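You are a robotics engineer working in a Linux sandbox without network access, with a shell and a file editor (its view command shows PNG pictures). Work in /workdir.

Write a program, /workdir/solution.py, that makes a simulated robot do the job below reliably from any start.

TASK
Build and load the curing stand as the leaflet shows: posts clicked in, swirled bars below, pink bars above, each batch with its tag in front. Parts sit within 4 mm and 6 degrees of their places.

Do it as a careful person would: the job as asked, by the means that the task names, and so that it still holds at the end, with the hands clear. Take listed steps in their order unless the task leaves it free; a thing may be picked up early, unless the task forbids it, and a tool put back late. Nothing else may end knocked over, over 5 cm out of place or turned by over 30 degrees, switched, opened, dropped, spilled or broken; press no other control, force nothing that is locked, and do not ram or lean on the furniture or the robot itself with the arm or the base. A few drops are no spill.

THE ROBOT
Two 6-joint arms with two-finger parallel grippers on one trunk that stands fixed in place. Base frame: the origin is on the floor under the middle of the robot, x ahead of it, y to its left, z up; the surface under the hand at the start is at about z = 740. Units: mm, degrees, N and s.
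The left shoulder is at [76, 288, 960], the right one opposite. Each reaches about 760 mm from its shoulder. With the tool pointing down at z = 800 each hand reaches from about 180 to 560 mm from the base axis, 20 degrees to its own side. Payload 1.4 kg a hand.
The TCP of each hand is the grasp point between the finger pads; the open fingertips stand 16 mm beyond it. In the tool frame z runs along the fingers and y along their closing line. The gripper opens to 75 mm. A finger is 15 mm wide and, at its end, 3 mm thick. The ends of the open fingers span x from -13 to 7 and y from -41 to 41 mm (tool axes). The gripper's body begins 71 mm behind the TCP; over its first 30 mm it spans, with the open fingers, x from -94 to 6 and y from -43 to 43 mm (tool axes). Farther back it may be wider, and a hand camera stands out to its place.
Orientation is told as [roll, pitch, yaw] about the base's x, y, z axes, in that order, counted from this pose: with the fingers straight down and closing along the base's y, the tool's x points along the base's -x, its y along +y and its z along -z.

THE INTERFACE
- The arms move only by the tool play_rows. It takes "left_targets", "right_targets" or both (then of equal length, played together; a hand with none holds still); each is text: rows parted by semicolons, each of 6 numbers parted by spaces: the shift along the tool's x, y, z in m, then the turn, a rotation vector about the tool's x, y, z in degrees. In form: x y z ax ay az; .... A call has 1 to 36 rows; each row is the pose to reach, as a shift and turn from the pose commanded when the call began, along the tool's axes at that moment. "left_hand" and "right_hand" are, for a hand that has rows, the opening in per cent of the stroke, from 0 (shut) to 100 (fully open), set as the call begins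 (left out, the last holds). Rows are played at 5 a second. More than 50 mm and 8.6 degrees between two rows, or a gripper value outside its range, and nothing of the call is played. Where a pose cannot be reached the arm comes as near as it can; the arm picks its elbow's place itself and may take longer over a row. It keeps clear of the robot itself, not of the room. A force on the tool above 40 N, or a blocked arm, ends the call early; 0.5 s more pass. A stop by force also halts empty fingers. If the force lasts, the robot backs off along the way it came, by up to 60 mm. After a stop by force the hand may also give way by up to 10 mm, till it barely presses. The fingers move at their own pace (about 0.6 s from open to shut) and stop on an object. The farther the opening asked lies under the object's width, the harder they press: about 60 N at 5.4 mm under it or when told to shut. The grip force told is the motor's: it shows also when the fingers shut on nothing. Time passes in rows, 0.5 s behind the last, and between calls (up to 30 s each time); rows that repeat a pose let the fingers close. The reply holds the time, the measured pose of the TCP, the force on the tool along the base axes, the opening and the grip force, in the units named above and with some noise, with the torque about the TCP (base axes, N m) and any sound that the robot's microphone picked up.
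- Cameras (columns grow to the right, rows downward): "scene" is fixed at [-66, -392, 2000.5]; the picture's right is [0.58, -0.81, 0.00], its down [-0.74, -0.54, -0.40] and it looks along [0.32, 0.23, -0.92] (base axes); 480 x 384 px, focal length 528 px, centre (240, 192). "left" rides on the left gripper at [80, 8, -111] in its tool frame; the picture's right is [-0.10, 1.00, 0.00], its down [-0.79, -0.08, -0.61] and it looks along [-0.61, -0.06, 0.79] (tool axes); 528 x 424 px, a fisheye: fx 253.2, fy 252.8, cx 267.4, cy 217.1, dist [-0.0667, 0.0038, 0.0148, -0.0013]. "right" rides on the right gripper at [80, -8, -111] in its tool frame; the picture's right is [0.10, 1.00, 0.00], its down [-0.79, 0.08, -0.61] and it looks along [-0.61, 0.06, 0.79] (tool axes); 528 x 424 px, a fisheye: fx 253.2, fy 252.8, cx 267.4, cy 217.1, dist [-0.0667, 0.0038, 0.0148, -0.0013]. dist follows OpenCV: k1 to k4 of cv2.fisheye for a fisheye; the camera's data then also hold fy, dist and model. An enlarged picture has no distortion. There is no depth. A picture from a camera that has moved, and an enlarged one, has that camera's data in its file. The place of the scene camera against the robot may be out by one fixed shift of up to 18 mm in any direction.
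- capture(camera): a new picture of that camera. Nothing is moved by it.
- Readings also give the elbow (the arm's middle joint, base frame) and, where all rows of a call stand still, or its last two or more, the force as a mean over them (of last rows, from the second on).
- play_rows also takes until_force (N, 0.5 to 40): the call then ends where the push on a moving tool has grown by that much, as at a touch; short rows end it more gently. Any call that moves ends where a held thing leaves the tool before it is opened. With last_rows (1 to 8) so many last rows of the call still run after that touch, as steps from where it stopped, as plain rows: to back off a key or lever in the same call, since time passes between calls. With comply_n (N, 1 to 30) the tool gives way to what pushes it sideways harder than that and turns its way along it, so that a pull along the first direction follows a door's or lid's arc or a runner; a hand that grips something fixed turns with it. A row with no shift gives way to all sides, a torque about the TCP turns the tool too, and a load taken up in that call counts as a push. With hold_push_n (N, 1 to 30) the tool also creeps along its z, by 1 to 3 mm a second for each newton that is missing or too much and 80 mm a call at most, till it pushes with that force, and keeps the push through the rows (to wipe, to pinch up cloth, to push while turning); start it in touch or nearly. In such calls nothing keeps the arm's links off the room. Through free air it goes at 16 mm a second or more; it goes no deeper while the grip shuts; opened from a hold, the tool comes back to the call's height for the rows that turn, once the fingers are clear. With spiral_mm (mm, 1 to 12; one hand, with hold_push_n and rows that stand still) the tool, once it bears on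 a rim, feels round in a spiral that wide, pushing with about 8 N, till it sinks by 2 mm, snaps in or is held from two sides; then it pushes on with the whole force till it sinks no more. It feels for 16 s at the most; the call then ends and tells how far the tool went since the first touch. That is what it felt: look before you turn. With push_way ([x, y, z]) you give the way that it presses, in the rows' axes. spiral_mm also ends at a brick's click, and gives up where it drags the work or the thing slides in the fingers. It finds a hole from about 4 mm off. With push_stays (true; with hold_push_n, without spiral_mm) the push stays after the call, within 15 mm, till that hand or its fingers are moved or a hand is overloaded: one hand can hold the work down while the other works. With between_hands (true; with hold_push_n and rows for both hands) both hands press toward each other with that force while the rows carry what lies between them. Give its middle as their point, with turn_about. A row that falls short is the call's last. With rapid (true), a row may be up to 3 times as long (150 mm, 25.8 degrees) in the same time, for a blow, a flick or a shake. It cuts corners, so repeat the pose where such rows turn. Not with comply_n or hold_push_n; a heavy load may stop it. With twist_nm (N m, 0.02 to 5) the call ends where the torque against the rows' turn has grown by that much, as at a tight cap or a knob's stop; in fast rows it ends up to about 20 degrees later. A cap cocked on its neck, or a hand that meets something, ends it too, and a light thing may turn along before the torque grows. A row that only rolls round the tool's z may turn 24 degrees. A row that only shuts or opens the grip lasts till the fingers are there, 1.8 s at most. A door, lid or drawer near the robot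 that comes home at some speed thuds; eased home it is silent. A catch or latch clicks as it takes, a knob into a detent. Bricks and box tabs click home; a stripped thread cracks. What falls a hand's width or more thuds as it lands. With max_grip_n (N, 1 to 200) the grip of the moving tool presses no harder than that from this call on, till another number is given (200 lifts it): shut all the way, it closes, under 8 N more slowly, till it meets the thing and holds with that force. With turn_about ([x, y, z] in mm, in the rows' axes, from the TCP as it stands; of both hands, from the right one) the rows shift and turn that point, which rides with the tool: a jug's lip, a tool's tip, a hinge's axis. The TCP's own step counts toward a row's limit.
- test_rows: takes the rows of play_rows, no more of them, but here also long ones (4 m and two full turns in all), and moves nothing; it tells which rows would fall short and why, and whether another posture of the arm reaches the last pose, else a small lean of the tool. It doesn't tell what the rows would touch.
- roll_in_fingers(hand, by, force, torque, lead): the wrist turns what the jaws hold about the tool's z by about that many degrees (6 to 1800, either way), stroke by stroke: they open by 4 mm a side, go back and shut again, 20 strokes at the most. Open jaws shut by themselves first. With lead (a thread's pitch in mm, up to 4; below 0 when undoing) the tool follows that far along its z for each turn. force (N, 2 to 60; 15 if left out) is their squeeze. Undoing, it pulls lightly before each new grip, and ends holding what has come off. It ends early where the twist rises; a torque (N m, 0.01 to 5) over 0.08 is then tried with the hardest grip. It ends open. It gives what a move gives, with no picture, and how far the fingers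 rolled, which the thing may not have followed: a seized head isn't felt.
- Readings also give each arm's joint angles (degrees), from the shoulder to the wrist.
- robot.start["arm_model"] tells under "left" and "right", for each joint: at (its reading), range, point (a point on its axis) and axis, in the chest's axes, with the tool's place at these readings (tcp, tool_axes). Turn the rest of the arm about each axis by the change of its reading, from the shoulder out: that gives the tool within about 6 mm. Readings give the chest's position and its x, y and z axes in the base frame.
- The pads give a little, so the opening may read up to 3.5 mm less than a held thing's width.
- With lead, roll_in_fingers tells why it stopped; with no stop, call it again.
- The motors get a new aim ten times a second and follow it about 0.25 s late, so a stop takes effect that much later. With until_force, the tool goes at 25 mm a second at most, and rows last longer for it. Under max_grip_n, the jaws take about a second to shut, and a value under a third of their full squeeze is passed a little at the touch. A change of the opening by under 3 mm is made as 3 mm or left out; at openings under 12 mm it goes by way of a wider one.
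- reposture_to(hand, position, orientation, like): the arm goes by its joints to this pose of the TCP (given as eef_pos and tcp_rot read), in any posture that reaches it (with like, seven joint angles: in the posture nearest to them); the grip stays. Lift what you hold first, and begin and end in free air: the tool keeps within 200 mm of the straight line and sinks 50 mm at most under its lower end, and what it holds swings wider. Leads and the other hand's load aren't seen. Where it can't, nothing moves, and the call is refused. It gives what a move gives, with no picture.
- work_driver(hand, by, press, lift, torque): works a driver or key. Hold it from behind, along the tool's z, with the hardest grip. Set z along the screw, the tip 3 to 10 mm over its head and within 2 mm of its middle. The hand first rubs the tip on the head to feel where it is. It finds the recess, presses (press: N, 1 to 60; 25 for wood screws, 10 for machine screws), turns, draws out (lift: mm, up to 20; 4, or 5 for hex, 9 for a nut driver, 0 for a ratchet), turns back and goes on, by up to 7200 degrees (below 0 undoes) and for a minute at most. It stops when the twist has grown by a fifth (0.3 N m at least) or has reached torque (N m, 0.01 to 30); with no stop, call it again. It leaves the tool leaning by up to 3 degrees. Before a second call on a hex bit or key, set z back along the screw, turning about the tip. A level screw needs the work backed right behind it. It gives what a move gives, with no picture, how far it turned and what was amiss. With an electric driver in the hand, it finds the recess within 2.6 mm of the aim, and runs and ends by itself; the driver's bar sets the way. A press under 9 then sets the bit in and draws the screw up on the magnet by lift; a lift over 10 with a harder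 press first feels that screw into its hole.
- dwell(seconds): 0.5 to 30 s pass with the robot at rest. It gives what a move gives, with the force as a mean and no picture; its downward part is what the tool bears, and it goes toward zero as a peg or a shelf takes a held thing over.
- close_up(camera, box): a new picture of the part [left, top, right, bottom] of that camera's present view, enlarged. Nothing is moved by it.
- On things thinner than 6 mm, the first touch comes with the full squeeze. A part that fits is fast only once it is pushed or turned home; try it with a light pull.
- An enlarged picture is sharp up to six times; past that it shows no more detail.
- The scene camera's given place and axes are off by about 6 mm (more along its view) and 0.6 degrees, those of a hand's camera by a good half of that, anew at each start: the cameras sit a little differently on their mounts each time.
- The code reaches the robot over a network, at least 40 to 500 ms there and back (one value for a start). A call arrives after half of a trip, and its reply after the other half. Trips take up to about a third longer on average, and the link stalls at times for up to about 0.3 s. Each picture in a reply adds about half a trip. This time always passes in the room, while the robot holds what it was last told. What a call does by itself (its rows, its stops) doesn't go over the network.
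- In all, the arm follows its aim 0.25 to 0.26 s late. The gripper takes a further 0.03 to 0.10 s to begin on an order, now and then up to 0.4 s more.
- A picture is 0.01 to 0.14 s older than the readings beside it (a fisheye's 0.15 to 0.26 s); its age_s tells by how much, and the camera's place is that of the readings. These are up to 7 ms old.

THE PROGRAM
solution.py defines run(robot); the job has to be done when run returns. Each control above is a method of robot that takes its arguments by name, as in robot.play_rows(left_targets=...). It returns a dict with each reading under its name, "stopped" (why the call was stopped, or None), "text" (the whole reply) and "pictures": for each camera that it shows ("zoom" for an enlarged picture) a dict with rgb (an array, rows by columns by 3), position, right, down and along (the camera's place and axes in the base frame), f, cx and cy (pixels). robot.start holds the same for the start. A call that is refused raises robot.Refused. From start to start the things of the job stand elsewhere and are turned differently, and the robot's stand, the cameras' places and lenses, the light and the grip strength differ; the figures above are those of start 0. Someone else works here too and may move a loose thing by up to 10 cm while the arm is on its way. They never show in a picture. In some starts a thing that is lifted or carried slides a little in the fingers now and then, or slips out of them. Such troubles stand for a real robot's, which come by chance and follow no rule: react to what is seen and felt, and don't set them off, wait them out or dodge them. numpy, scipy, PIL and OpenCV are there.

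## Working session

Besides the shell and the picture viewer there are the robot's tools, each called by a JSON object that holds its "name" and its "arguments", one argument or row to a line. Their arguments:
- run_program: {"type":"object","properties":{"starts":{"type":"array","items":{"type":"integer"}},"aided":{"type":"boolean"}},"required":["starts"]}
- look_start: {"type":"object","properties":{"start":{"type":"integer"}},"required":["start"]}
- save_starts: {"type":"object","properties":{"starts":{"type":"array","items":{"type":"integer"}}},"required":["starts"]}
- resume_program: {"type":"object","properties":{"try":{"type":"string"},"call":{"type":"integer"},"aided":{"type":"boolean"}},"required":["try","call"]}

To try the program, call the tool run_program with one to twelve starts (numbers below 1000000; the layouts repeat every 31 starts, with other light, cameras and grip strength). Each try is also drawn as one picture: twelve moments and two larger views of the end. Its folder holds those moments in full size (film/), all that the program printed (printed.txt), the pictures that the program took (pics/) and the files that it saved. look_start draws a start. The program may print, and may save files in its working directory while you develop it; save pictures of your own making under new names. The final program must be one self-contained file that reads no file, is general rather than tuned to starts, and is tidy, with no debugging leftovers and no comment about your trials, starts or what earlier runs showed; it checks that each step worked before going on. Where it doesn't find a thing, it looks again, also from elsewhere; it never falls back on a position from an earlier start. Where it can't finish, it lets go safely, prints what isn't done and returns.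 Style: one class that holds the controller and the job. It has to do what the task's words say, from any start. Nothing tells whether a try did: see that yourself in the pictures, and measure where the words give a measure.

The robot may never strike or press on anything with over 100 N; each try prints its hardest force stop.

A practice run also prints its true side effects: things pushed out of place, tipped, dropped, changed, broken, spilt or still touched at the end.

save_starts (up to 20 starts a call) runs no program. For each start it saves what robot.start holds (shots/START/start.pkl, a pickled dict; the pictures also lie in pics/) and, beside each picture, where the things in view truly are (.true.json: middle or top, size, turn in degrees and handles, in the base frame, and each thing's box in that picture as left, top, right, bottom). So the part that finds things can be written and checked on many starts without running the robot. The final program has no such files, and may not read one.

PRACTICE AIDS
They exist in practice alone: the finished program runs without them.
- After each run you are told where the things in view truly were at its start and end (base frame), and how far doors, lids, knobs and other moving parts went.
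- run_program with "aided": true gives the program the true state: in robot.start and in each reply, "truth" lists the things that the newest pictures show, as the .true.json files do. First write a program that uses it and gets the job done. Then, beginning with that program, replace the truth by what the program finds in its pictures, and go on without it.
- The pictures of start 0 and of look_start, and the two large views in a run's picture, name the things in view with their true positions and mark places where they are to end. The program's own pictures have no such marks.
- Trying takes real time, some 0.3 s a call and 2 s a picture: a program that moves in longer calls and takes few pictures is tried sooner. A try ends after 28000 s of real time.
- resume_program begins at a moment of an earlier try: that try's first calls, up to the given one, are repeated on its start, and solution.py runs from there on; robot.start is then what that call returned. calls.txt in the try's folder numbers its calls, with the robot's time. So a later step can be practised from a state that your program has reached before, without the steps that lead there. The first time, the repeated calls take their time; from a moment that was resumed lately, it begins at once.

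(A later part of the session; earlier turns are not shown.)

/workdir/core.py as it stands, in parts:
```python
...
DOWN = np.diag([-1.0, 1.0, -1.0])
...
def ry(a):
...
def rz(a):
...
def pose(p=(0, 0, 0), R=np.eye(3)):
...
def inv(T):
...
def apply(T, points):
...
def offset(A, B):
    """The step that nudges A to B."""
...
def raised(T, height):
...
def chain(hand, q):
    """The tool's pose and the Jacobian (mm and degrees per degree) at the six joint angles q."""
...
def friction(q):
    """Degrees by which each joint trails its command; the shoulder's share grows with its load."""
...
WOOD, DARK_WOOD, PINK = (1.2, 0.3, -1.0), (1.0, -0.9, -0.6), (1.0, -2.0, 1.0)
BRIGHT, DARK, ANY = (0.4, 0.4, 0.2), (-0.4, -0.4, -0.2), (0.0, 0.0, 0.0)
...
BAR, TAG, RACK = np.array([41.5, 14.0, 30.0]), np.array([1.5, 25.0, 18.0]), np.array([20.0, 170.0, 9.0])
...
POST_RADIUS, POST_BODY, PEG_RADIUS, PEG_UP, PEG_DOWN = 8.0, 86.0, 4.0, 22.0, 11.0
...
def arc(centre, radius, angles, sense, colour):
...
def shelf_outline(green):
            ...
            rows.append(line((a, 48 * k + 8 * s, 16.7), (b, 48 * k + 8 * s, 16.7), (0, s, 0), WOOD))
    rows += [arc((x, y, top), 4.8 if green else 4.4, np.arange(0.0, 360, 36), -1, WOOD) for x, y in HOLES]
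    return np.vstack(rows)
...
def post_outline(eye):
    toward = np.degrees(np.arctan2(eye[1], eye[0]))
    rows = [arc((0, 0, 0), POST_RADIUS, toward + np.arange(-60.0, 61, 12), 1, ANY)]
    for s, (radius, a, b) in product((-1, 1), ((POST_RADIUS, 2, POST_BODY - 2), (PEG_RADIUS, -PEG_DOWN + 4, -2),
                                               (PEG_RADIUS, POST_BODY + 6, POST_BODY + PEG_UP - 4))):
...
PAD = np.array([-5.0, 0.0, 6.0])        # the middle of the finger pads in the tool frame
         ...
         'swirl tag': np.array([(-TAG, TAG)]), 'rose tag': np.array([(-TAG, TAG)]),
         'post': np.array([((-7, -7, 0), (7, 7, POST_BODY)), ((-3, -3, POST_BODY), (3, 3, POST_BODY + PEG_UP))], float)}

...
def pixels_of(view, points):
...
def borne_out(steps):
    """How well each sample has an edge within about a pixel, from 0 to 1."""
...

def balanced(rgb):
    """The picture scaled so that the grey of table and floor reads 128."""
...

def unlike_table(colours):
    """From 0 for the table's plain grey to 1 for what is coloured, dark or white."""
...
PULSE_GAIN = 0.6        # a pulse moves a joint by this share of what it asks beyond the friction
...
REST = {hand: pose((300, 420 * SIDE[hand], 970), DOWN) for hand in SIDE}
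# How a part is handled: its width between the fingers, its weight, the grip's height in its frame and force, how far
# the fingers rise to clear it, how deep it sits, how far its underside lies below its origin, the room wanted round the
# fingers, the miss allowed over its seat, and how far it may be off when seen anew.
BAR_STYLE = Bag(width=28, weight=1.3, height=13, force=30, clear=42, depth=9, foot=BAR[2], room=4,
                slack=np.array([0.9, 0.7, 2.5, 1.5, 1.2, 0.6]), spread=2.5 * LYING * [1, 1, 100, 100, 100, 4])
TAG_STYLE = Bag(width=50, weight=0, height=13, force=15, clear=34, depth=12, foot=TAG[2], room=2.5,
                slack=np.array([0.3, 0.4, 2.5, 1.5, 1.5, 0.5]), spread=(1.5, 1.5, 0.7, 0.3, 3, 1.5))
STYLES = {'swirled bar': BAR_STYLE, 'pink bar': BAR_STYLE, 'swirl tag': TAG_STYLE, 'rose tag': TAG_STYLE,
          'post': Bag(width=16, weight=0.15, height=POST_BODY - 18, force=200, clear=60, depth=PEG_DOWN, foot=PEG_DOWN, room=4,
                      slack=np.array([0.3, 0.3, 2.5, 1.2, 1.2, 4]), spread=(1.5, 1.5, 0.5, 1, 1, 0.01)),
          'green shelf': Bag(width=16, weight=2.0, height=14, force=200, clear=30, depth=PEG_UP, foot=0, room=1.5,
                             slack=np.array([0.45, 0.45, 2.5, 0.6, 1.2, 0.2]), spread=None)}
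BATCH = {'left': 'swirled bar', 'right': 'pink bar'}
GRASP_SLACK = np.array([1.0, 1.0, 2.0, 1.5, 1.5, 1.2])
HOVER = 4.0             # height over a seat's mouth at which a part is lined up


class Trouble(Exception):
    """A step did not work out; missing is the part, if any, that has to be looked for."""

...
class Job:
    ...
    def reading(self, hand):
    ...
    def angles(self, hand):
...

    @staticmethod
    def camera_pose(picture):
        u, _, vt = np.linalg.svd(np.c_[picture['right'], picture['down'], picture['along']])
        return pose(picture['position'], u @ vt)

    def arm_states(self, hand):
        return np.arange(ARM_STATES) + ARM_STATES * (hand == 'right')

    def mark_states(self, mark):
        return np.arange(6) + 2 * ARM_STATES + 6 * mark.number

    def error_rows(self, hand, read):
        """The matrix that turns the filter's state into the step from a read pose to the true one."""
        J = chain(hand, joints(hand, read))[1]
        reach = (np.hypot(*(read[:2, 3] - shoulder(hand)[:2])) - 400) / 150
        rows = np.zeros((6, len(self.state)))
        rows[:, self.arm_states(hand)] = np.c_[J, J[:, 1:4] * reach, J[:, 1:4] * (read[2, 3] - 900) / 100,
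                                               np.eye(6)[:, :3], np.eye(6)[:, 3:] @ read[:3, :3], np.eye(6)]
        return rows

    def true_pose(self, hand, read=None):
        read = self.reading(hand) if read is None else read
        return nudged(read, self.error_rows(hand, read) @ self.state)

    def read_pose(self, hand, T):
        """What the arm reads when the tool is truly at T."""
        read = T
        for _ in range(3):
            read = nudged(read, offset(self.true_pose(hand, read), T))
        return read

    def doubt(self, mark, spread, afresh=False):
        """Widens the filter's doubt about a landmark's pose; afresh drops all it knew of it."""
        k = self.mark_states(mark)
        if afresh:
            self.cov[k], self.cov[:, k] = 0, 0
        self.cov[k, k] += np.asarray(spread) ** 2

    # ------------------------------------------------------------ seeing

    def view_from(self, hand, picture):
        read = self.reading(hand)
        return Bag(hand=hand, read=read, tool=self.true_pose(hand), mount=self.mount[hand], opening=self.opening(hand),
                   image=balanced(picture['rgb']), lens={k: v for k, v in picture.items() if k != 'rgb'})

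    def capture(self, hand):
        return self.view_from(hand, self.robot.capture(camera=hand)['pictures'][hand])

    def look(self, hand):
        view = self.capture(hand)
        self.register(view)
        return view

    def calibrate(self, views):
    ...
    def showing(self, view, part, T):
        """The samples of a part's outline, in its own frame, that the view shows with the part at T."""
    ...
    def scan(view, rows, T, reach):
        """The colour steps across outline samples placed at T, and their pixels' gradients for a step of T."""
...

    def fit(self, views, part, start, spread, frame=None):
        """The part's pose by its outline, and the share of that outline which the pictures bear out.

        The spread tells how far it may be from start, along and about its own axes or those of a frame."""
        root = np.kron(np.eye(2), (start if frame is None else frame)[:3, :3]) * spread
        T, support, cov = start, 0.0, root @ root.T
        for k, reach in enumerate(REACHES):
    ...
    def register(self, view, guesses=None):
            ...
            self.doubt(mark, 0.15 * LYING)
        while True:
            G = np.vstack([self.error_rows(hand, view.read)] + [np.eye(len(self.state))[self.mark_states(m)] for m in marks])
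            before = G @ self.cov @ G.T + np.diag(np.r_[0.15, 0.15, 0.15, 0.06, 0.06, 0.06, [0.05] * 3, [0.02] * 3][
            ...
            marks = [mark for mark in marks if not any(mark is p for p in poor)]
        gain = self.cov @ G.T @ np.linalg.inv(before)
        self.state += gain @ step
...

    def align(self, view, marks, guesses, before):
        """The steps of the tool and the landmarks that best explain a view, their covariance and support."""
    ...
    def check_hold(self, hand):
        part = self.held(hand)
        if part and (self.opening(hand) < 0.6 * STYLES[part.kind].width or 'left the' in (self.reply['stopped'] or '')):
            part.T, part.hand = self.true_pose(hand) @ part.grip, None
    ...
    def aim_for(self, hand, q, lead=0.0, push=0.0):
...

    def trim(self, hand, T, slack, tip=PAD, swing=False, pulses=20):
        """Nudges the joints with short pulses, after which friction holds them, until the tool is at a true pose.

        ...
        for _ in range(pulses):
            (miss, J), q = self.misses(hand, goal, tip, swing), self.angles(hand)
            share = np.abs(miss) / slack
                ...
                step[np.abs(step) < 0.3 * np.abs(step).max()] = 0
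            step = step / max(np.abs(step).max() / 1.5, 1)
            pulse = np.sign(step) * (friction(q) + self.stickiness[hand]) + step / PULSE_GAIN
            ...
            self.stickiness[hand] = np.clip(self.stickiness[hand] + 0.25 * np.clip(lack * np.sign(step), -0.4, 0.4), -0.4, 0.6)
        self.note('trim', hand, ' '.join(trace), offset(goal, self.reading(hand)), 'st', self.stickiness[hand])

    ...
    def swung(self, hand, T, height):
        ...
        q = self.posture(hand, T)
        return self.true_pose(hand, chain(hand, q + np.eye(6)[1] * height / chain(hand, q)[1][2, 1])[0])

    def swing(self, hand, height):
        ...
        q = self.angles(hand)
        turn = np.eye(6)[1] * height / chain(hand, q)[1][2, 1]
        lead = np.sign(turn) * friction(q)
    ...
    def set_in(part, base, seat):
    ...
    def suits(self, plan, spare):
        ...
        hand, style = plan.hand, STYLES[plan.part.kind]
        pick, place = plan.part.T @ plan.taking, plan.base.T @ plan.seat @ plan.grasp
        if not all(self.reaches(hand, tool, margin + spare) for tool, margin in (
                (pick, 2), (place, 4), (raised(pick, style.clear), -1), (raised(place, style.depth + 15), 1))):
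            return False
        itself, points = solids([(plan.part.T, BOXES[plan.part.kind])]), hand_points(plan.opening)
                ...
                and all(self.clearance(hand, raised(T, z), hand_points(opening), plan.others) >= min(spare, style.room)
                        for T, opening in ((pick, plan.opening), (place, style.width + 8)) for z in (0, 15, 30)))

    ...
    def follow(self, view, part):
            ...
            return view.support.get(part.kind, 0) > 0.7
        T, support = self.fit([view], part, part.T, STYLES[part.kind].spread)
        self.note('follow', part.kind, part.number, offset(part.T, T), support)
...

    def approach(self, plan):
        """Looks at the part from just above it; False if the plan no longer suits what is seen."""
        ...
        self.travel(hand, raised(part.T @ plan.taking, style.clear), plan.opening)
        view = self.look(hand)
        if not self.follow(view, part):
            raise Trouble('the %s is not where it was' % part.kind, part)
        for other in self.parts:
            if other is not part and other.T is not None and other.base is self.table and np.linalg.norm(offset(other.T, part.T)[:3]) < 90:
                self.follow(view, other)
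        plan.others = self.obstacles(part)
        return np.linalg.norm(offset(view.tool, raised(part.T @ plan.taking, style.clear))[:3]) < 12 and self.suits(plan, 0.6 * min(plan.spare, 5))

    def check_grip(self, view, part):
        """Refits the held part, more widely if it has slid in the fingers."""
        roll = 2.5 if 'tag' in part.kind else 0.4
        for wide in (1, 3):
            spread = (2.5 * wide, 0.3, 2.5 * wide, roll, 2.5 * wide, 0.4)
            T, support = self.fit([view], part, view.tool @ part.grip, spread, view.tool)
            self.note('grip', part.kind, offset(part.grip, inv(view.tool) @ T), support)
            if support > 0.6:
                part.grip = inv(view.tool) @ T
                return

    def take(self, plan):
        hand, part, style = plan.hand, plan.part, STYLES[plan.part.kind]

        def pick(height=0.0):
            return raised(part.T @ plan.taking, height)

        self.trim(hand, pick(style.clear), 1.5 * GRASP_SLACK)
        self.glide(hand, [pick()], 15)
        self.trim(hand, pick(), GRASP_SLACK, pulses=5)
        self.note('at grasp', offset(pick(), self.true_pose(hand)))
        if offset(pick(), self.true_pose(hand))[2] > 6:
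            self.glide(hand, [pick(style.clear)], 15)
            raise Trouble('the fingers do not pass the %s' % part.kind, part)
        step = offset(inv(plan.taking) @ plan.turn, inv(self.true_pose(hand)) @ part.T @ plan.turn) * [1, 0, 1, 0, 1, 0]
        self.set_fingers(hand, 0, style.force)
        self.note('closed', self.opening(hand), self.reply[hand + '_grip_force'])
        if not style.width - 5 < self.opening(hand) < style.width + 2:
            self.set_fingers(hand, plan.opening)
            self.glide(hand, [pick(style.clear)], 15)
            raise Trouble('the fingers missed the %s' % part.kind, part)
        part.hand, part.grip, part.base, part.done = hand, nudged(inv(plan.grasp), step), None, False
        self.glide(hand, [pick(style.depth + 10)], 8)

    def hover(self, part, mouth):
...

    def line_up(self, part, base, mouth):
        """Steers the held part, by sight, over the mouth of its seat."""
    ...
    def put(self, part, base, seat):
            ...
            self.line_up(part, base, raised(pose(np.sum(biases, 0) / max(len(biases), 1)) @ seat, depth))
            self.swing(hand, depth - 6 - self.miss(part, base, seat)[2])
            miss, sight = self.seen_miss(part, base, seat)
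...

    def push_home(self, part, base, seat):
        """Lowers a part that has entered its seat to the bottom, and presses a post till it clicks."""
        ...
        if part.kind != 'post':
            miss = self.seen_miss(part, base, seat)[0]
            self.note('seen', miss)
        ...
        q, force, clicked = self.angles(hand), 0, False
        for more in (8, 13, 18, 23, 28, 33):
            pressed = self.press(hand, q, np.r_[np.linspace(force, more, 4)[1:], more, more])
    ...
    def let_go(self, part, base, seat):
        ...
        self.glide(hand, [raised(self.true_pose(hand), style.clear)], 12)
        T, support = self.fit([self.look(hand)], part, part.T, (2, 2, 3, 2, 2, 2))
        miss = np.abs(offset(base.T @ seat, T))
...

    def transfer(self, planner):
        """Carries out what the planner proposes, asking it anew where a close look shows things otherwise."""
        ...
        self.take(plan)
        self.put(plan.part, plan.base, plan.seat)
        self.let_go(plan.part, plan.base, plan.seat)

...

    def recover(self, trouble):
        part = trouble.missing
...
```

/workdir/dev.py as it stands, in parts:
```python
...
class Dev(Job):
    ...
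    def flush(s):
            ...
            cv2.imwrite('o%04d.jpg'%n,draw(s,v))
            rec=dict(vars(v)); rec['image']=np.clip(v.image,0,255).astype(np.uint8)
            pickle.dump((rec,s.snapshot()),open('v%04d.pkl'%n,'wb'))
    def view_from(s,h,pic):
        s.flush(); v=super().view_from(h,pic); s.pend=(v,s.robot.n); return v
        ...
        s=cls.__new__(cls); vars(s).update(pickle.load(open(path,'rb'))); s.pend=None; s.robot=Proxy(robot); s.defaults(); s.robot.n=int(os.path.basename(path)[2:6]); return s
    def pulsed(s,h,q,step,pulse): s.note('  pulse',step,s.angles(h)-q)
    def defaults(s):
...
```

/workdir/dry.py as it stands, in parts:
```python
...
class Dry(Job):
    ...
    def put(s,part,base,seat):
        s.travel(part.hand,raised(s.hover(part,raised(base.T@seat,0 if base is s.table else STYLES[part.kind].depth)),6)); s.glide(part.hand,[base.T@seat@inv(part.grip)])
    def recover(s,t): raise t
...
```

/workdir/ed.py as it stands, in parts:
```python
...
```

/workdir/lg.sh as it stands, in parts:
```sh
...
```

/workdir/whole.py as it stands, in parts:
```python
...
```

View /workdir/v/m.jpg

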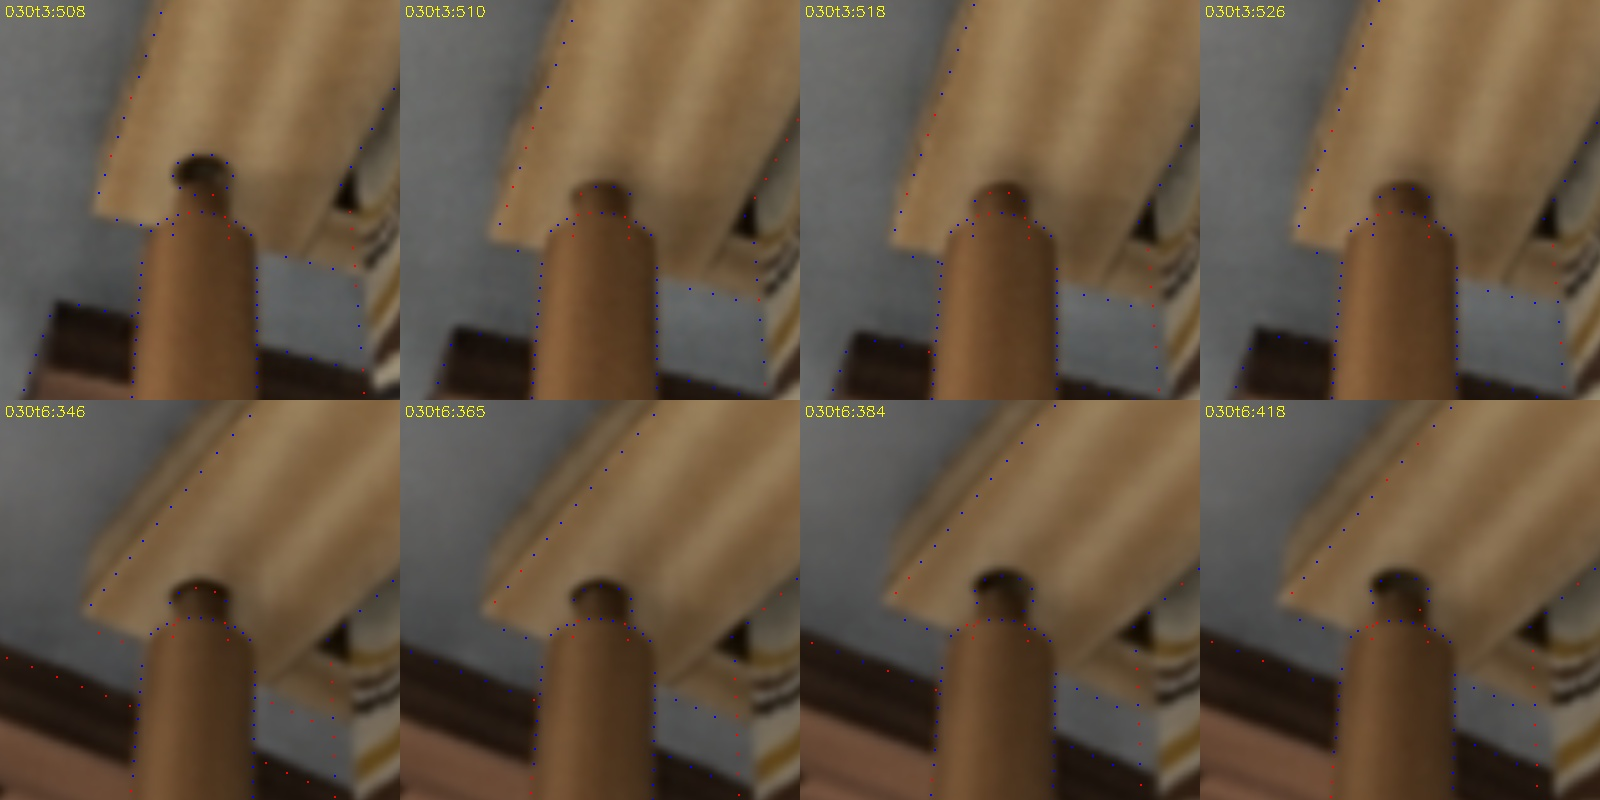

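```bash
cd /workdir && for s in 3 4 5 6 8; do a=$(grep 'plan rose' runs/030_start$s/log.txt | head -1| cut -d' ' -f1); b=$(grep 'result rose' runs/030_start$s/log.txt | head -1| cut -d' ' -f1); X=' pulse | glide |CHECK| trim | miss | grip | follow |plan|grasp|closed' W=170 sh lg.sh runs/030_start$s $a $b | tail -4; echo; done; X=' pulse | glide |CHECK| trim | miss | grip ' W=170 sh lg.sh runs/030_start5 20 46 | cut -c1-130;  X=' pulse | glide |CHECK| trim | miss | grip ' W=170 sh lg.sh runs/030_start5 455 470
```

```text
337 546 look right [537.9 -400.6 778.0] jump [-.00 .00 -.00 -.00 .00 -.00] 
339 549 in [.43 -.28 1.52 -1.05 -.16 .13] seen [.43 -.28 1.52 -1.05 -.16 .13] [-5.5 1.20 2.20]
342 553 look right [538.0 -401.2 812.6] jump [1.41 -.38 -1.63 -.35 -.28 -.13] b1.00
342 553 result rose tag [1.06 -1.07 1.25 -.07 .62 .47] .80

302 475 look right [383.3 -281.1 777.1] jump [.00 .00 -.00 -.00 .00 -.00] 
307 481 in [2.71 2.63 .39 -2.12 .63 .21] seen [2.71 2.63 .39 -2.12 .63 .21] [-3.9 -.70 8.1]
310 484 look right [378.2 -281.3 802.1] jump [.00 .00 -.00 -.00 .00 -.00] 
310 484 result rose tag [-1.94 1.90 -1.70 1.41 -1.26 -1.87] .75

270 704 look right [349.8 -434.9 779.9] jump [-.00 .00 -.01 .00 .00 -.00] 
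272 707 in [.31 -.62 .13 -.02 .99 -.14] seen [.31 -.62 .13 -.02 .99 -.14] [-6.6 .60 7.4]
275 713 look right [348.1 -434.3 808.7] jump [-.00 .01 -.01 .00 .00 -.00] 
275 713 result rose tag [.92 -.05 1.59 -.64 .46 .23] .82

236 443 look right [512.3 -281.9 778.4] jump [-.00 .00 -.00 -.00 .00 -.00] 
238 446 in [-.23 -.77 .30 -.74 -.57 .26] seen [-.23 -.77 .30 -.74 -.57 .26] [-7.0 .00 4.2]
241 450 look right [511.1 -282.4 809.5] jump [-.01 .01 -.01 -.00 .00 -.00] 
241 450 result rose tag [-.77 -.44 2.18 -.30 .42 .05] 1.00

267 542 in [-4.8 1.63 .44 2.34 1.03 .27] seen [-4.8 1.63 .44 2.34 1.03 .27] [-6.1 -.30 4.7]
270 547 look right [413.8 -291.3 813.1] jump [-.00 .00 -.00 -.00 .00 -.00] 
270 547 result rose tag [.30 -6.0 -9.5 -1.88 -1.21 .78] .43
270 547 TROUBLE the rose tag is not seen in its place

21 66 look right [356.2 -291.3 913.4] jump [-1.02 -.98 -1.70 .03 .18 -.24] b1.00 g1.00 r0.99
23 70 look right [233.7 -292.6 915.9] jump [.35 .08 .32 -.26 -.10 -.01] b1.00 g0.99 r0.83
23 70 bar pink bar 1.00 [585.1 -324.5] 76.92
23 70 bar pink bar .98 [394.7 -327.3] 85.47
23 70 bar pink bar .95 [314.0 -337.9] -80.30
23 70 bar pink bar .90 [247.8 -356.9] -90.95
23 70 bar pink bar .89 [197.3 -313.0] 82.30
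23 70 bar pink bar .83 [451.6 -350.8] -84.98
23 70 plan swirled bar 11 right turn 0 0 tilt 20.00 lean 21 at [20.0 .00 22.0] open 48 spare 2
26 91 look right [204.1 224.5 836.5] jump [-.26 -.14 .15 .10 .02 .05] 
26 91 follow swirled bar 11 [-11.8 3.1 .71 .03 .06 -.87] .46
26 91 TROUBLE the swirled bar is not where it was
30 108 look left [468.2 161.5 918.5] jump [.64 .95 .65 -.27 -.02 .07] b0.99 g0.96 r0.96
32 113 look left [356.0 136.4 915.9] jump [-1.10 -.29 -.19 .11 .08 -.17] b1.00 g1.00
34 117 look left [236.1 137.4 915.9] jump [.80 -.22 -.30 .25 -.06 .02] b1.00 g1.00 r1.00
34 117 bar swirled bar .92 [383.4 208.6] -93.48
34 117 bar swirled bar .92 [320.8 208.5] -77.49
34 117 bar swirled bar .89 [533.2 145.1] -85.66
34 117 bar swirled bar .89 [200.3 212.6] 73.13
34 117 bar swirled bar .88 [451.5 200.2] -83.68
34 117 bar swirled bar .87 [263.6 172.3] -88.92
34 117 plan swirled bar 9 right turn 0 0 tilt 20.00 lean 21 at [20.0 .00 22.0] open 48 spare 2
38 145 look right [206.5 222.5 829.0] jump [-.00 -.00 .00 .00 .00 .00] 
38 145 follow swirled bar 9 [-13.5 -.88 -.60 -.09 .10 -.29] .46
38 145 TROUBLE the swirled bar is not where it was
42 163 look left [468.2 165.0 914.9] jump [.06 .53 .25 -.35 .04 .09] b1.00 g0.96 r0.94
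44 166 look left [355.0 136.7 915.6] jump [-.04 -.78 -.09 .08 -.04 .01] b1.00 g1.00
46 170 look left [235.2 138.8 915.0] jump [-.24 .10 -.14 .35 -.07 -.07] b1.00 g1.00 r1.00
46 170 bar swirled bar .92 [320.9 208.4] -77.44
46 170 bar swirled bar .91 [383.5 208.4] 86.45
46 170 bar swirled bar .89 [200.3 212.5] 73.06
46 170 bar swirled bar .88 [451.5 200.2] -83.70
46 170 bar swirled bar .88 [533.2 145.1] -85.60
46 170 bar swirled bar .86 [263.7 172.4] -89.04
46 170 plan swirled bar 10 right turn 0 0 tilt 20.00 lean 21 at [20.0 .00 22.0] open 48 spare 2
459 1062 look right [367.9 -237.3 845.9] jump [.15 -.36 -.09 .02 .02 -.05] b0.99 g0.99 r1.00
461 1065 in [-.73 -.24 5.6 -.48 1.25 .21] seen [.13 .05 5.5 -.53 1.29 .29] [-4.8 -1.60 1.00]
462 1067 down [.32 -.55 .16 .06 -.07 -.41] [5.2 1.00 1.80]
463 1070 press 8 [-1.00 -.08 -.79 -.09 .20 -.34] [1.30 .00 5.5] False
464 1072 press 13 [-1.41 -.53 -1.97 -.21 .28 -.37] [-.60 -.40 10.5] False
465 1074 press 18 [-2.24 -.84 -2.85 -.22 .37 -.37] [.90 -.90 14.9] False
466 1076 STOP None ['heard: snap'] 14.40
466 1076 press 23 [-3.7 -.91 -4.5 -.28 .67 -.37] [-.50 .00 18.0] True
470 1082 look right [365.1 -237.5 887.8] jump [-.58 .53 -.18 -.10 .07 .10] b0.99 g1.00 r1.00
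470 1082 result post [-1.84 -5.8 -.79 3.9 -2.12 .14] .87
470 1082 TROUBLE the post sits badly
470 1082 plan post 4 right turn -.79 9.92 tilt 15.00 lean 0 at [.00 .00 68.0] open 32 spare 8
```

```bash
cd /workdir && python3 crop.py 100 030_start5:470,429,358 030_start7:$(grep ' in \[' runs/030_start7/log.txt | tail -1 | cut -d' ' -f1); X=' pulse | glide |CHECK| trim | miss | grip ' W=230 sh lg.sh runs/030_start5 470 490
```

```text
470 1082 look right [365.1 -237.5 887.8] jump [-.58 .53 -.18 -.10 .07 .10] b0.99 g1.00 r1.00
470 1082 result post [-1.84 -5.8 -.79 3.9 -2.12 .14] .87
470 1082 TROUBLE the post sits badly
470 1082 plan post 4 right turn -.79 9.92 tilt 15.00 lean 0 at [.00 .00 68.0] open 32 spare 8
472 1085 look right [362.2 -247.7 887.7] jump [-.31 .74 .18 .12 -.02 .14] b0.96 g1.00 r1.00
472 1085 follow post 4 [-2.30 .03 -.16 3.7 .12 .15] .64
481 1102 at grasp [-2.75 5.2 5.6 1.64 .46 .50]
482 1104 closed 12.90 56.20
483 1107 STOP stopped in row 6 (right hand): the held thing left the tool; the commanded pose is now the measured one [] .00
483 1107 TROUBLE the post slipped out
```

View /workdir/v/m.jpg

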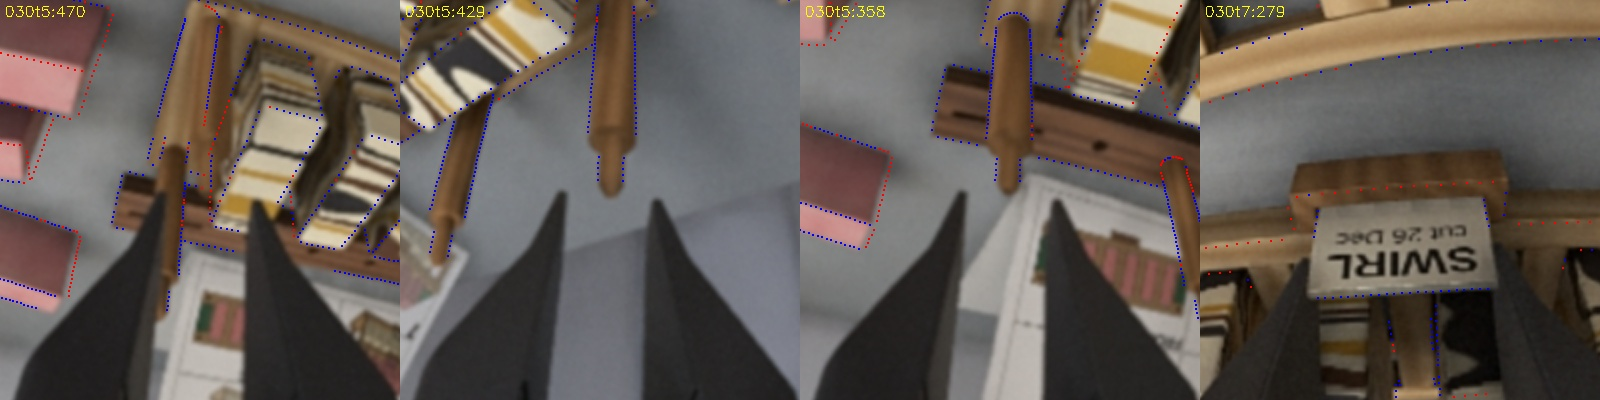

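```bash
cd /workdir && X=' pulse | glide |CHECK| trim | miss | look ' W=150 sh lg.sh runs/030_start7 167 290 | grep -v 'grip' | cut -c1-150; X=' pulse | glide |CHECK| trim | miss | look ' W=150 sh lg.sh runs/030_start7 167 200 | grep 'grip'; python3 crop.py 50 030_start7:$(grep ' in \[' runs/030_start7/log.txt | cut -d' ' -f1 | sed -n '1p;2p;5p;9p' | tr '\n' ',' | sed 's/,$//')
```

```text
167 301 result swirled bar [-.74 -1.04 -1.20 .37 -.81 -.59] .98
167 301 plan swirl tag 19 left turn 0 0 tilt 40.00 lean 0 at [.00 .00 13.0] open 58 spare 8
169 306 follow swirl tag 19 [-.98 .02 -.81 -.22 -1.55 .89] .91
169 306 plan swirl tag 19 left turn 0 0 tilt 15.00 lean -6 at [.00 .00 13.0] open 60 spare 8
171 310 follow swirl tag 19 [1.06 -.30 .80 .20 2.48 -.79] 1.00
173 313 at grasp [.67 .51 .73 -.17 -.35 -.05]
174 316 closed 50.50 13.90
191 339 in [.46 -1.64 15.6 .55 -1.35 -.25] seen [.71 -2.08 16.8 .38 -1.40 -.33] [-5.6 5.7 4.8]
207 356 in [-.17 -1.10 14.1 .83 -1.29 -.12] seen [.44 -1.23 15.2 .67 -1.34 -.06] [-6.1 7.7 3.7]
212 360 in [-.60 -1.05 13.2 1.04 -1.21 -.13] seen [.36 -1.27 14.9 .82 -1.23 -.14] [-7.0 8.5 3.7]
218 366 in [.16 -.34 12.9 .62 -.68 -.31] seen [.15 -.65 14.1 .45 -.74 -.34] [-3.9 4.3 3.7]
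223 370 in [-.51 .00 11.8 .46 -.31 -.44] seen [.06 -.76 13.5 .27 -.37 -.43] [-7.0 8.6 3.7]
241 389 in [-1.20 .60 11.2 .83 -1.41 -.06] seen [-1.06 .24 12.0 .72 -1.46 -.05] [-4.1 4.9 4.6]
256 404 in [-.56 .16 12.6 -.64 .85 -.29] seen [-.11 .07 13.5 -.81 .91 -.28] [-2.00 1.60 4.1]
269 417 in [-1.06 1.03 10.1 -.07 -.01 -.28] seen [-.74 1.00 11.0 -.21 .06 -.28] [-3.4 3.6 3.4]
274 421 in [-.81 .84 9.8 -.22 .44 -.35] seen [-.57 .93 10.8 -.36 .54 -.33] [-1.60 2.00 3.5]
279 426 in [-1.13 1.43 9.4 -.13 .14 -.31] seen [-.78 .83 10.9 -.31 .23 -.29] [-4.5 4.0 3.0]
280 428 TROUBLE the swirl tag does not go in
177 325 grip swirl tag [5.4 .13 1.06 -2.59 -.91 .11] .99
185 333 grip swirl tag [.32 .08 -.60 .67 .31 .01] 1.00
189 337 grip swirl tag [.16 -.10 -.23 -.84 -1.06 .15] 1.00
191 339 grip swirl tag [.07 .01 -.20 .33 .03 .06] 1.00
193 341 grip swirl tag [.02 .02 -.03 .02 -.07 .05] 1.00
200 349 grip swirl tag [-.14 -.02 .30 -.15 .05 .07] 1.00
```

View /workdir/v/m.jpg

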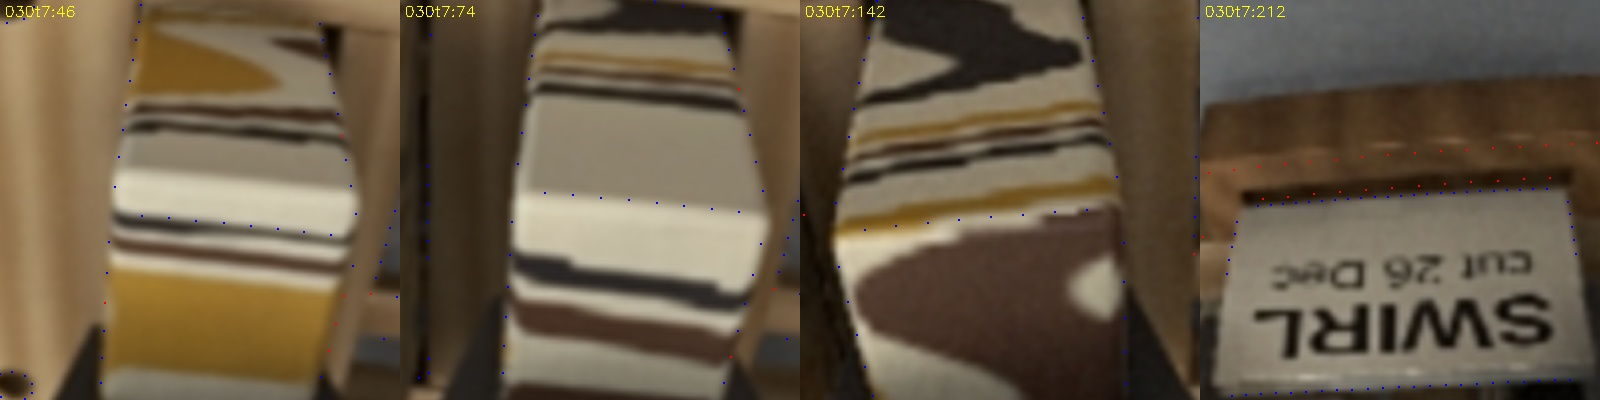

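```bash
cd /workdir
python3 - <<'EOF'
from ed import *
sub(B,'''    rows = [arc((0, 0, 0), POST_RADIUS, toward + np.arange(-60.0, 61, 12), 1, ANY)]
''','''    rows = [arc((0, 0, z), radius, toward + np.arange(-60.0, 61, 10), 1, ANY) for z, radius in ((0, POST_RADIUS), (-PEG_DOWN, PEG_RADIUS))]
''')
sub(B,"(PEG_RADIUS, -PEG_DOWN + 4, -2),","(PEG_RADIUS, -PEG_DOWN, -PEG_DOWN + 5),")
sub(B,"np.arange(0.0, 360, 36), -1, WOOD)","np.arange(0.0, 360, 20), -1, WOOD)")
sub(B,"((-3, -3, POST_BODY), (3, 3, POST_BODY + PEG_UP))]","((-3, -3, -PEG_DOWN), (3, 3, POST_BODY + PEG_UP))]")
between(B,"def balanced(","def unlike_table(",'''def softened(rgb):
    return cv2.GaussianBlur(rgb.astype(np.float32), (0, 0), 0.6)


def white_balance(rgb):
    """The gains under which the grey of table and floor reads 128."""
    dots = softened(rgb)[::4, ::4].reshape(-1, 3)
    dots = dots[(dots.mean(1) > 75) & (dots.max(1) < 250)]
    grey = np.median(dots, 0)
    for _ in range(3):
        tint = np.ptp(np.log(np.maximum(dots, 1) / grey), axis=1)
        grey = np.median(dots[tint < np.median(tint)], 0)
    return (128 / grey).astype(np.float32)


''')
between(C,"    def view_from(","    def capture(",'''    def view_from(self, hand, picture):
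        gains = white_balance(picture['rgb'])
        return Bag(hand=hand, read=self.reading(hand), tool=self.true_pose(hand), mount=self.mount[hand], gains=gains,
                   opening=self.opening(hand), image=softened(picture['rgb']) * gains, lens=picture)

    def enlarged(self, view, point):
        """The view's surroundings of a point, three times as large."""
        u, v = (int(n) for n in np.clip(pixels_of(view, point), 88, np.array(view.image.shape[1::-1]) - 88))
        picture = self.robot.close_up(camera=view.hand, box=[u - 88, v - 88, u + 88, v + 88])['pictures']['zoom']
        mount = view.mount @ pose(R=(inv(self.camera_pose(view.lens)) @ self.camera_pose(picture))[:3, :3])
        return Bag(**{**vars(view), 'mount': mount, 'image': softened(picture['rgb']) * view.gains, 'lens': picture})

''')
sub(C,'''    def fit(self, views, part, start, spread, frame=None):''','''    def fit(self, views, part, start, spread, pivot=None):''')
sub(C,'''        The spread tells how far it may be from start, along and about its own axes or those of a frame."""
        root = np.kron(np.eye(2), (start if frame is None else frame)[:3, :3]) * spread
''','''        The spread tells how far it may be from start, along its own axes and turned about its origin or a pivot."""
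        root = np.kron(np.eye(2), start[:3, :3]) * spread
        if pivot is not None:
            root[:3, 3:] = np.radians(np.cross(root[3:, 3:].T, start[:3, 3] - pivot)).T
''')
between(C,"        while True:\n            G = np.vstack","        gain = self.cov @ G.T",'''        marks, G, before, step, after, support = self.agree(view, marks, guesses or {}, 0.3)
        if not marks:
            bars = [part for part in self.parts if part.base is self.table and part.T is not None and 'bar' in part.kind]
            bars.sort(key=lambda bar: -len(self.showing(view, bar, bar.T)))
            marks, G, before, step, after, support = self.agree(view, bars[:3], {}, 0.7)
''')
sub(C,'''    def align(self''','''    def agree(self, view, marks, guesses, least):
        """Aligns the view with those of the parts that it bears out; a part that is no landmark counts as roughly known."""
        while True:
            G, noise = self.error_rows(view.hand, view.read), [0.15, 0.15, 0.15, 0.06, 0.06, 0.06]
            for mark in marks:
                if mark.number < len(self.marks):
                    G, noise = np.r_[G, np.eye(len(self.state))[self.mark_states(mark)]], noise + [0.05] * 3 + [0.02] * 3
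                else:
                    G, noise = np.r_[G, 0 * G[:6]], noise + [2, 2, 0.2, 0.1, 0.1, 1]
            before = G @ self.cov @ G.T + np.diag(np.square(noise))
            step, after, support = self.align(view, marks, guesses, before)
            if min(support, default=1) >= least:
                return marks, G, before, step, after, support
            marks = [mark for mark, share in zip(marks, support) if share >= least]

    def align(self''')
between(C,"# How a part is handled","GRASP_SLACK =",'''# How a part is handled: its width between the fingers, its weight, the grip's height in its frame and force, how far
# the fingers rise to clear it, how deep it sits, how far its underside lies below its origin, the room wanted round the
# fingers, the miss allowed over its seat, how far it may be off when seen anew where it stood and in the fingers,
# and whether its seat is so narrow that it takes enlarged pictures.
BAR_STYLE = Bag(width=28, weight=1.3, height=13, force=30, clear=42, depth=9, foot=BAR[2], room=4,
                slack=np.array([0.9, 0.7, 2.5, 1.5, 1.2, 0.6]), spread=np.array([2.5, 2.5, 0.75, 0.25, 0.25, 2]),
                play=np.array([2, 0.4, 3, 0.4, 2.5, 0.4]), narrow=False)
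TAG_STYLE = Bag(width=50, weight=0, height=13, force=15, clear=34, depth=12, foot=TAG[2], room=2.5,
                slack=np.array([0.3, 0.35, 2.5, 1.5, 1.5, 0.5]), spread=np.array([1.5, 1.5, 0.3, 0.3, 2, 1.5]),
                play=np.array([0.03, 0.4, 3, 1.5, 2.5, 0.4]), narrow=True)
STYLES = {'swirled bar': BAR_STYLE, 'pink bar': BAR_STYLE, 'swirl tag': TAG_STYLE, 'rose tag': TAG_STYLE,
          'post': Bag(width=16, weight=0.15, height=POST_BODY - 18, force=200, clear=60, depth=PEG_DOWN, foot=PEG_DOWN, room=4,
                      slack=np.array([0.3, 0.3, 2.5, 1.2, 1.2, 4]), spread=np.array([1.5, 1.5, 0.2, 0.1, 0.1, 0.01]),
                      play=np.array([0.03, 0.4, 3, 0.3, 0.02, 0.01]), narrow=True),
          'green shelf': Bag(width=16, weight=2.0, height=14, force=200, clear=30, depth=PEG_UP, foot=0, room=1.5,
                             slack=np.array([0.45, 0.45, 2.5, 0.6, 1.2, 0.2]), spread=None,
                             play=np.array([2, 0.5, 2.5, 1, 2.5, 0.5]), narrow=False)}
BATCH = {'left': 'swirled bar', 'right': 'pink bar'}
''')
between(D,"            step = step / max(np.abs(step).max() / 1.5, 1)","        self.note('trim'",'''            if not self.pulse(hand, step / max(np.abs(step).max() / 1.5, 1)):
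                break
''')
sub(D,"            (miss, J), q = self.misses(hand, goal, tip, swing), self.angles(hand)","            miss, J = self.misses(hand, goal, tip, swing)")
sub(D,'''    def trim(self''','''    def pulse(self, hand, step):
        """Turns the joints by a small step with a short pulse, after which friction holds them."""
        q = self.angles(hand)
        pulse = np.sign(step) * (friction(q) + self.stickiness[hand]) + step / PULSE_GAIN
        if not self.play(hand, [self.aim_for(hand, q, pulse)] * 2 + [self.aim_for(hand, q + step)]):
            return False
        lack = (q + step - self.angles(hand)) / PULSE_GAIN
        self.pulsed(hand, q, step, pulse)
        self.correct_aim(hand, lack, np.where(step, 0.3 + 0.5 * np.abs(step), 1.5))
        self.stickiness[hand] = np.clip(self.stickiness[hand] + 0.25 * np.clip(lack * np.sign(step), -0.4, 0.4), -0.4, 0.6)
        return True

    def shoulder_turn(self, hand, q, height):
        """The step of the joints that lifts the tool by the shoulder alone."""
        return np.eye(6)[1] * height / chain(hand, q)[1][2, 1]

    def trim(self''')
sub(D,"Nudges the joints with short pulses, after which friction holds them, until the tool is at a true pose.","Pulses the joints until the tool is at a true pose.")
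sub(D,"q + np.eye(6)[1] * height / chain(hand, q)[1][2, 1])[0])","q + self.shoulder_turn(hand, q, height))[0])")
sub(D,"turn = np.eye(6)[1] * height / chain(hand, q)[1][2, 1]","turn = self.shoulder_turn(hand, q, height)")
sub(D,"'left the' in","'left the tool' in")
between(F,"        T, support = self.fit([view], part, part.T, STYLES[part.kind].spread)","    def approach(",'''        for wide in (1, 3):
            T, support = self.fit([view], part, part.T, STYLES[part.kind].spread * wide)
            self.note('follow', part.kind, part.number, offset(part.T, T), support)
            if support > 0.66:
                self.set_in(part, part.base, inv(part.base.T) @ T)
                return True
        return False

''')
between(F,"    def check_grip(","    def take(",'''    def check_grip(self, view, part):
        """Refits the held part, which as a rule can only have slid down, else more widely."""
        play = STYLES[part.kind].play
        for spread in (play, np.maximum(3 * play, (4, 0, 0, 0, 6, 0))):
            T, support = self.fit([view], part, view.tool @ part.grip, spread, apply(view.tool, PAD))
            self.note('grip', part.kind, offset(view.tool @ part.grip, T), support)
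            if support > 0.6:
                part.grip = inv(view.tool) @ T
                return

    def sight(self, view, part, base):
        """Measures the held part and its base in one view; gives the base's pose as the tool's readings would have it."""
        view.tool = self.true_pose(part.hand)
        self.check_grip(view, part)
        if base is self.table:
            return base.T
        under = self.fit([view], base, base.T, (1.5, 1.5, 2, 0.3, 0.3, 0.3))[0]
        if STYLES[part.kind].narrow:
            close = self.enlarged(view, self.foot(part))
            T, support = self.fit([close], part, view.tool @ part.grip, STYLES[part.kind].play.clip(0, 0.3), apply(view.tool, PAD))
            u0 = under
            under, s2 = self.fit([close], base, under, (0.3, 0.3, 0.03, 0.01, 0.01, 0.02))
            self.note('close', offset(view.tool @ part.grip, T), support, offset(u0, under)[:3], s2, offset(base.T, u0)[:3])
            self.zoomed(close, part, T, base, under)
            part.grip = inv(view.tool) @ T
        return under

    def zoomed(self, *a):
        pass

    def foot(self, part):
        return apply(self.true_pose(part.hand) @ part.grip, (0, 0, -STYLES[part.kind].foot))

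''')
between(F,"    def line_up(","    def push_home(",'''    @staticmethod
    def mouth(kind, seat):
        """Where a part enters its seat; a post leans, so that the hole's rim guides the edge of its peg."""
        style = STYLES[kind]
        if kind == 'post':
            return seat @ pose((POST_LEAD, 0, 0), ry(-POST_LEAN)) @ pose((0, 0, style.foot))
        return raised(seat, style.depth)

    def line_up(self, part, base, mouth, slack):
        """Steers the held part, by sight, over the mouth of its seat."""
        hand = part.hand
        for k in range(6):
            view = self.look(hand)
            if base is not self.table and view.support.get(base.kind, 0) < 0.5:
                raise Trouble('the %s is not where it was' % base.kind, base)
            hover = self.hover(part, self.sight(view, part, base) @ mouth)
            tip = apply(part.grip, (0, 0, -STYLES[part.kind].foot))
            miss = self.misses(hand, self.read_pose(hand, hover), tip, True)[0]
            self.note('miss', miss)
            if k and (np.abs(miss) < 1.3 * slack).all():
                return
            if np.linalg.norm(miss * [1, 1, 0.5, 2, 2, 2]) > 12:
                self.travel(hand, raised(hover, 6))
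            else:
                self.trim(hand, hover, slack, tip, True)

    def miss(self, part, T):
        """How far the held part is from a pose by the readings."""
        return offset(T, self.true_pose(part.hand) @ part.grip)

    def land(self, part, base, mouth):
        """Swings the lined-up part down and says whether it has entered.

        Resting on the rim it is at a known height, which shows how far its distance from the camera was misjudged."""
        hand = part.hand
        for _ in range(3):
            self.swing(hand, min(-6 - self.miss(part, base.T @ mouth)[2], -5))
            view = self.capture(hand)
            under = self.sight(view, part, base)
            miss = self.miss(part, under @ mouth)
            flex = miss[2] - self.miss(part, base.T @ mouth)[2]
            self.note('in', self.miss(part, base.T @ mouth), 'seen', miss, self.reply[hand + '_wrist_force'])
            if miss[2] < -2.5:
                return np.abs(miss[3:5]).max() < 5
            if flex > 0.7:
                ray = self.foot(part) - (view.tool @ view.mount)[:3, 3]
                if STYLES[part.kind].narrow and miss[2] < 7:
                    part.grip = inv(view.tool) @ pose(-ray * miss[2] / ray[2]) @ view.tool @ part.grip
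                break
        return False

    def put(self, part, base, seat):
        """Lands the held part lightly on its seat, time and again and ever farther from the middle, until it goes in."""
        hand, style, mouth = part.hand, STYLES[part.kind], self.mouth(part.kind, seat)
        self.travel(hand, raised(self.hover(part, base.T @ mouth), 6))
        for k in range(14):
            aside = pose(rz(137 * k) @ [0.7 * style.slack[0] * max(k - 1, 0) ** 0.5, 0, 0])
            self.line_up(part, base, aside @ mouth, style.slack)
            if self.land(part, base, mouth) and self.push_home(part, base, seat):
                return
            height = self.miss(part, base.T @ mouth)[2]
            if height < -4:
                self.glide(hand, [raised(self.true_pose(hand), HOVER + 4 - height)], 10)
            else:
                self.swing(hand, max(HOVER + 2 - height, 5))
        raise Trouble('the %s does not go in' % part.kind)

    def stand(self, part, seat):
        """Brings the held part plumb onto the table, by steps so small that it is not pressed askew."""
        hand = part.hand
        self.travel(hand, raised(self.hover(part, seat), 6))
        for _ in range(6):
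            self.line_up(part, self.table, seat, np.array([3, 3, 2.5, 0.5, 0.6, 3]))
            for _ in range(10):
                height = self.miss(part, seat)[2]
                if height < 0.8 or not self.pulse(hand, self.shoulder_turn(hand, self.angles(hand), -min(height, 2))):
                    break
            self.sight(self.look(hand), part, self.table)
            miss = self.miss(part, seat)
            self.note('in', miss, 'seen', miss, self.reply[hand + '_wrist_force'])
            if miss[2] < 1.8 and abs(miss[3:] @ seat[:3, 1]) < 1.2:
                return
            self.swing(hand, 5)

''')
sub(F,"self.miss(part, base, seat)","self.miss(part, base.T @ seat)",0)
sub(F,"miss = self.seen_miss(part, base, seat)[0]","miss = self.miss(part, self.sight(self.capture(hand), part, base) @ seat)")
sub(F,"for more in (8, 13, 18, 23, 28, 33):","for more in (10, 17, 21, 25, 29, 33):")
between(F,"        T, support = self.fit([self.look(hand)], part, part.T, (2, 2, 3, 2, 2, 2))","    def transfer(",'''        view = self.look(hand)
        if part.kind != 'post':
            self.check_seat(view, part)
        part.done = base is not self.table

    def check_seat(self, view, part):
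        """Raises Trouble unless the part is seen in its seat."""
        for spread in ((1, 1, 0.5, 0.5, 1, 1), (2, 2, 4, 4, 4, 3)):
            T, support = self.fit([view], part, part.T, spread)
            miss = np.abs(offset(part.T, T))
            self.note('result', part.kind, offset(part.T, T), support)
            if support > 0.66 and np.linalg.norm(miss[:3]) < 3.5 and miss[3:].max() < 4.5:
                return
        if support < 0.66:
            raise Trouble('the %s is not seen in its place' % part.kind, part)
        self.set_in(part, part.base, inv(part.base.T) @ T)
        raise Trouble('the %s sits badly' % part.kind)

''')
sub(F,"        self.put(plan.part, plan.base, plan.seat)\n","""        if plan.base is self.table:
            self.stand(plan.part, plan.seat)
        else:
            self.put(plan.part, plan.base, plan.seat)
""")
sub(C,"HOVER = 4.0 ","POST_LEAN, POST_LEAD = 6.0, 0.3         # a post enters leaning by this angle, this far beyond the hole's middle\nHOVER = 4.0 ")
sub(F,'''        pick, place = plan.part.T @ plan.taking, plan.base.T @ plan.seat @ plan.grasp
        if not all(self.reaches(hand, tool, margin + spare) for tool, margin in (
                (pick, 2), (place, 4), (raised(pick, style.clear), -1), (raised(place, style.depth + 15), 1))):''','''        pick, place = plan.part.T @ plan.taking, plan.base.T @ plan.seat @ plan.grasp
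        entry = plan.base.T @ self.mouth(plan.part.kind, plan.seat) @ plan.grasp
        if not all(self.reaches(hand, tool, margin + spare) for tool, margin in (
                (pick, 2), (place, 4), (raised(pick, style.clear), -1), (raised(entry, 15), 1))):''')
sub(F,"for T, opening in ((pick, plan.opening), (place, style.width + 8)) for z","for T, opening in ((pick, plan.opening), (place, style.width + 8), (entry, style.width)) for z")
s=open('dry.py').read()
s=s.replace("s.travel(part.hand,raised(s.hover(part,raised(base.T@seat,0 if base is s.table else STYLES[part.kind].depth)),6))","s.travel(part.hand,raised(s.hover(part,base.T@(seat if base is s.table else s.mouth(part.kind,seat))),6))")
s=s.replace("    def recover(","    def stand(s,part,seat): s.put(part,s.table,seat)\n    def recover(")
open('dry.py','w').write(s)
s=open('dev.py').read()
s=s.replace("rec=dict(vars(v));","rec=dict(vars(v)); rec['lens']={k:x for k,x in v.lens.items() if k!='rgb'};")
s=s.replace("    def pulsed(","""    def zoomed(s,v,part,T,base,under):
        im=np.clip(v.image[:,:,::-1],0,255).astype(np.uint8).copy()
        for p,X in ((part,T),(base,under)):
            rows=s.showing(v,p,X)
            if len(rows):
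                for u,w in zip(pixels_of(v,apply(X,rows[:,:3])),borne_out(s.scan(v,rows,X,2)[0])): im[int(u[1]+.5),int(u[0]+.5)]=(255,255,0) if w>.4 else (0,0,255)
        cv2.imwrite('z%04d.png'%s.robot.n,im)
        rec=dict(vars(v)); rec['lens']={k:x for k,x in v.lens.items() if k!='rgb'}; rec['image']=np.clip(v.image,0,255).astype(np.uint8); rec['partT']=T; rec['under']=under
        pickle.dump((rec,s.snapshot()),open('v%04d.pkl'%s.robot.n,'wb'))
    def pulsed(""")
open('dev.py','w').write(s)
EOF
sh build.sh; sh dry.sh | cut -c1-40; grep -c . core.py; grep CHECKPOINT runs/030_start6/log.txt | tail -5; grep CHECKPOINT runs/030_start7/log.txt | tail -3
```

```text
0 OK 6s sw13Rt10l14 sw14Rt10 sw15Rt20 sw
1 OK 6s sw13Lt35 sw14Lt20 sw15Lt20 sw16L
2 OK 8s sw13Rt28l14 sw14Lt28 sw15Lt20 sw
3 OK 11s sw13Rt28 sw14Lt35~ sw15Lt28 sw1
4 OK 8s sw13Lt10l14@0,0,22~ sw14Lt10 sw1
5 OK 9s sw13Rt20l21! sw14Rt20 sw15Lt28 s
6 OK 46s sw13Lt20l7 sw14Lt10 sw15Lt10 sw
7 OK 6s sw13Rt28l7 sw14Rt10 sw15Lt28 sw1
8 OK 7s sw13Lt20l-14 sw14Lt10 sw15Lt10 s
9 OK 8s sw13Rt10 sw14Rt20 sw15Rt20 sw16R
1284
214 397 CHECKPOINT rose_tag
241 450 CHECKPOINT post
278 516 CHECKPOINT post
419 700 CHECKPOINT trouble
419 700 CHECKPOINT end
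167 301 CHECKPOINT swirl_tag
280 428 CHECKPOINT trouble
280 428 CHECKPOINT end
```

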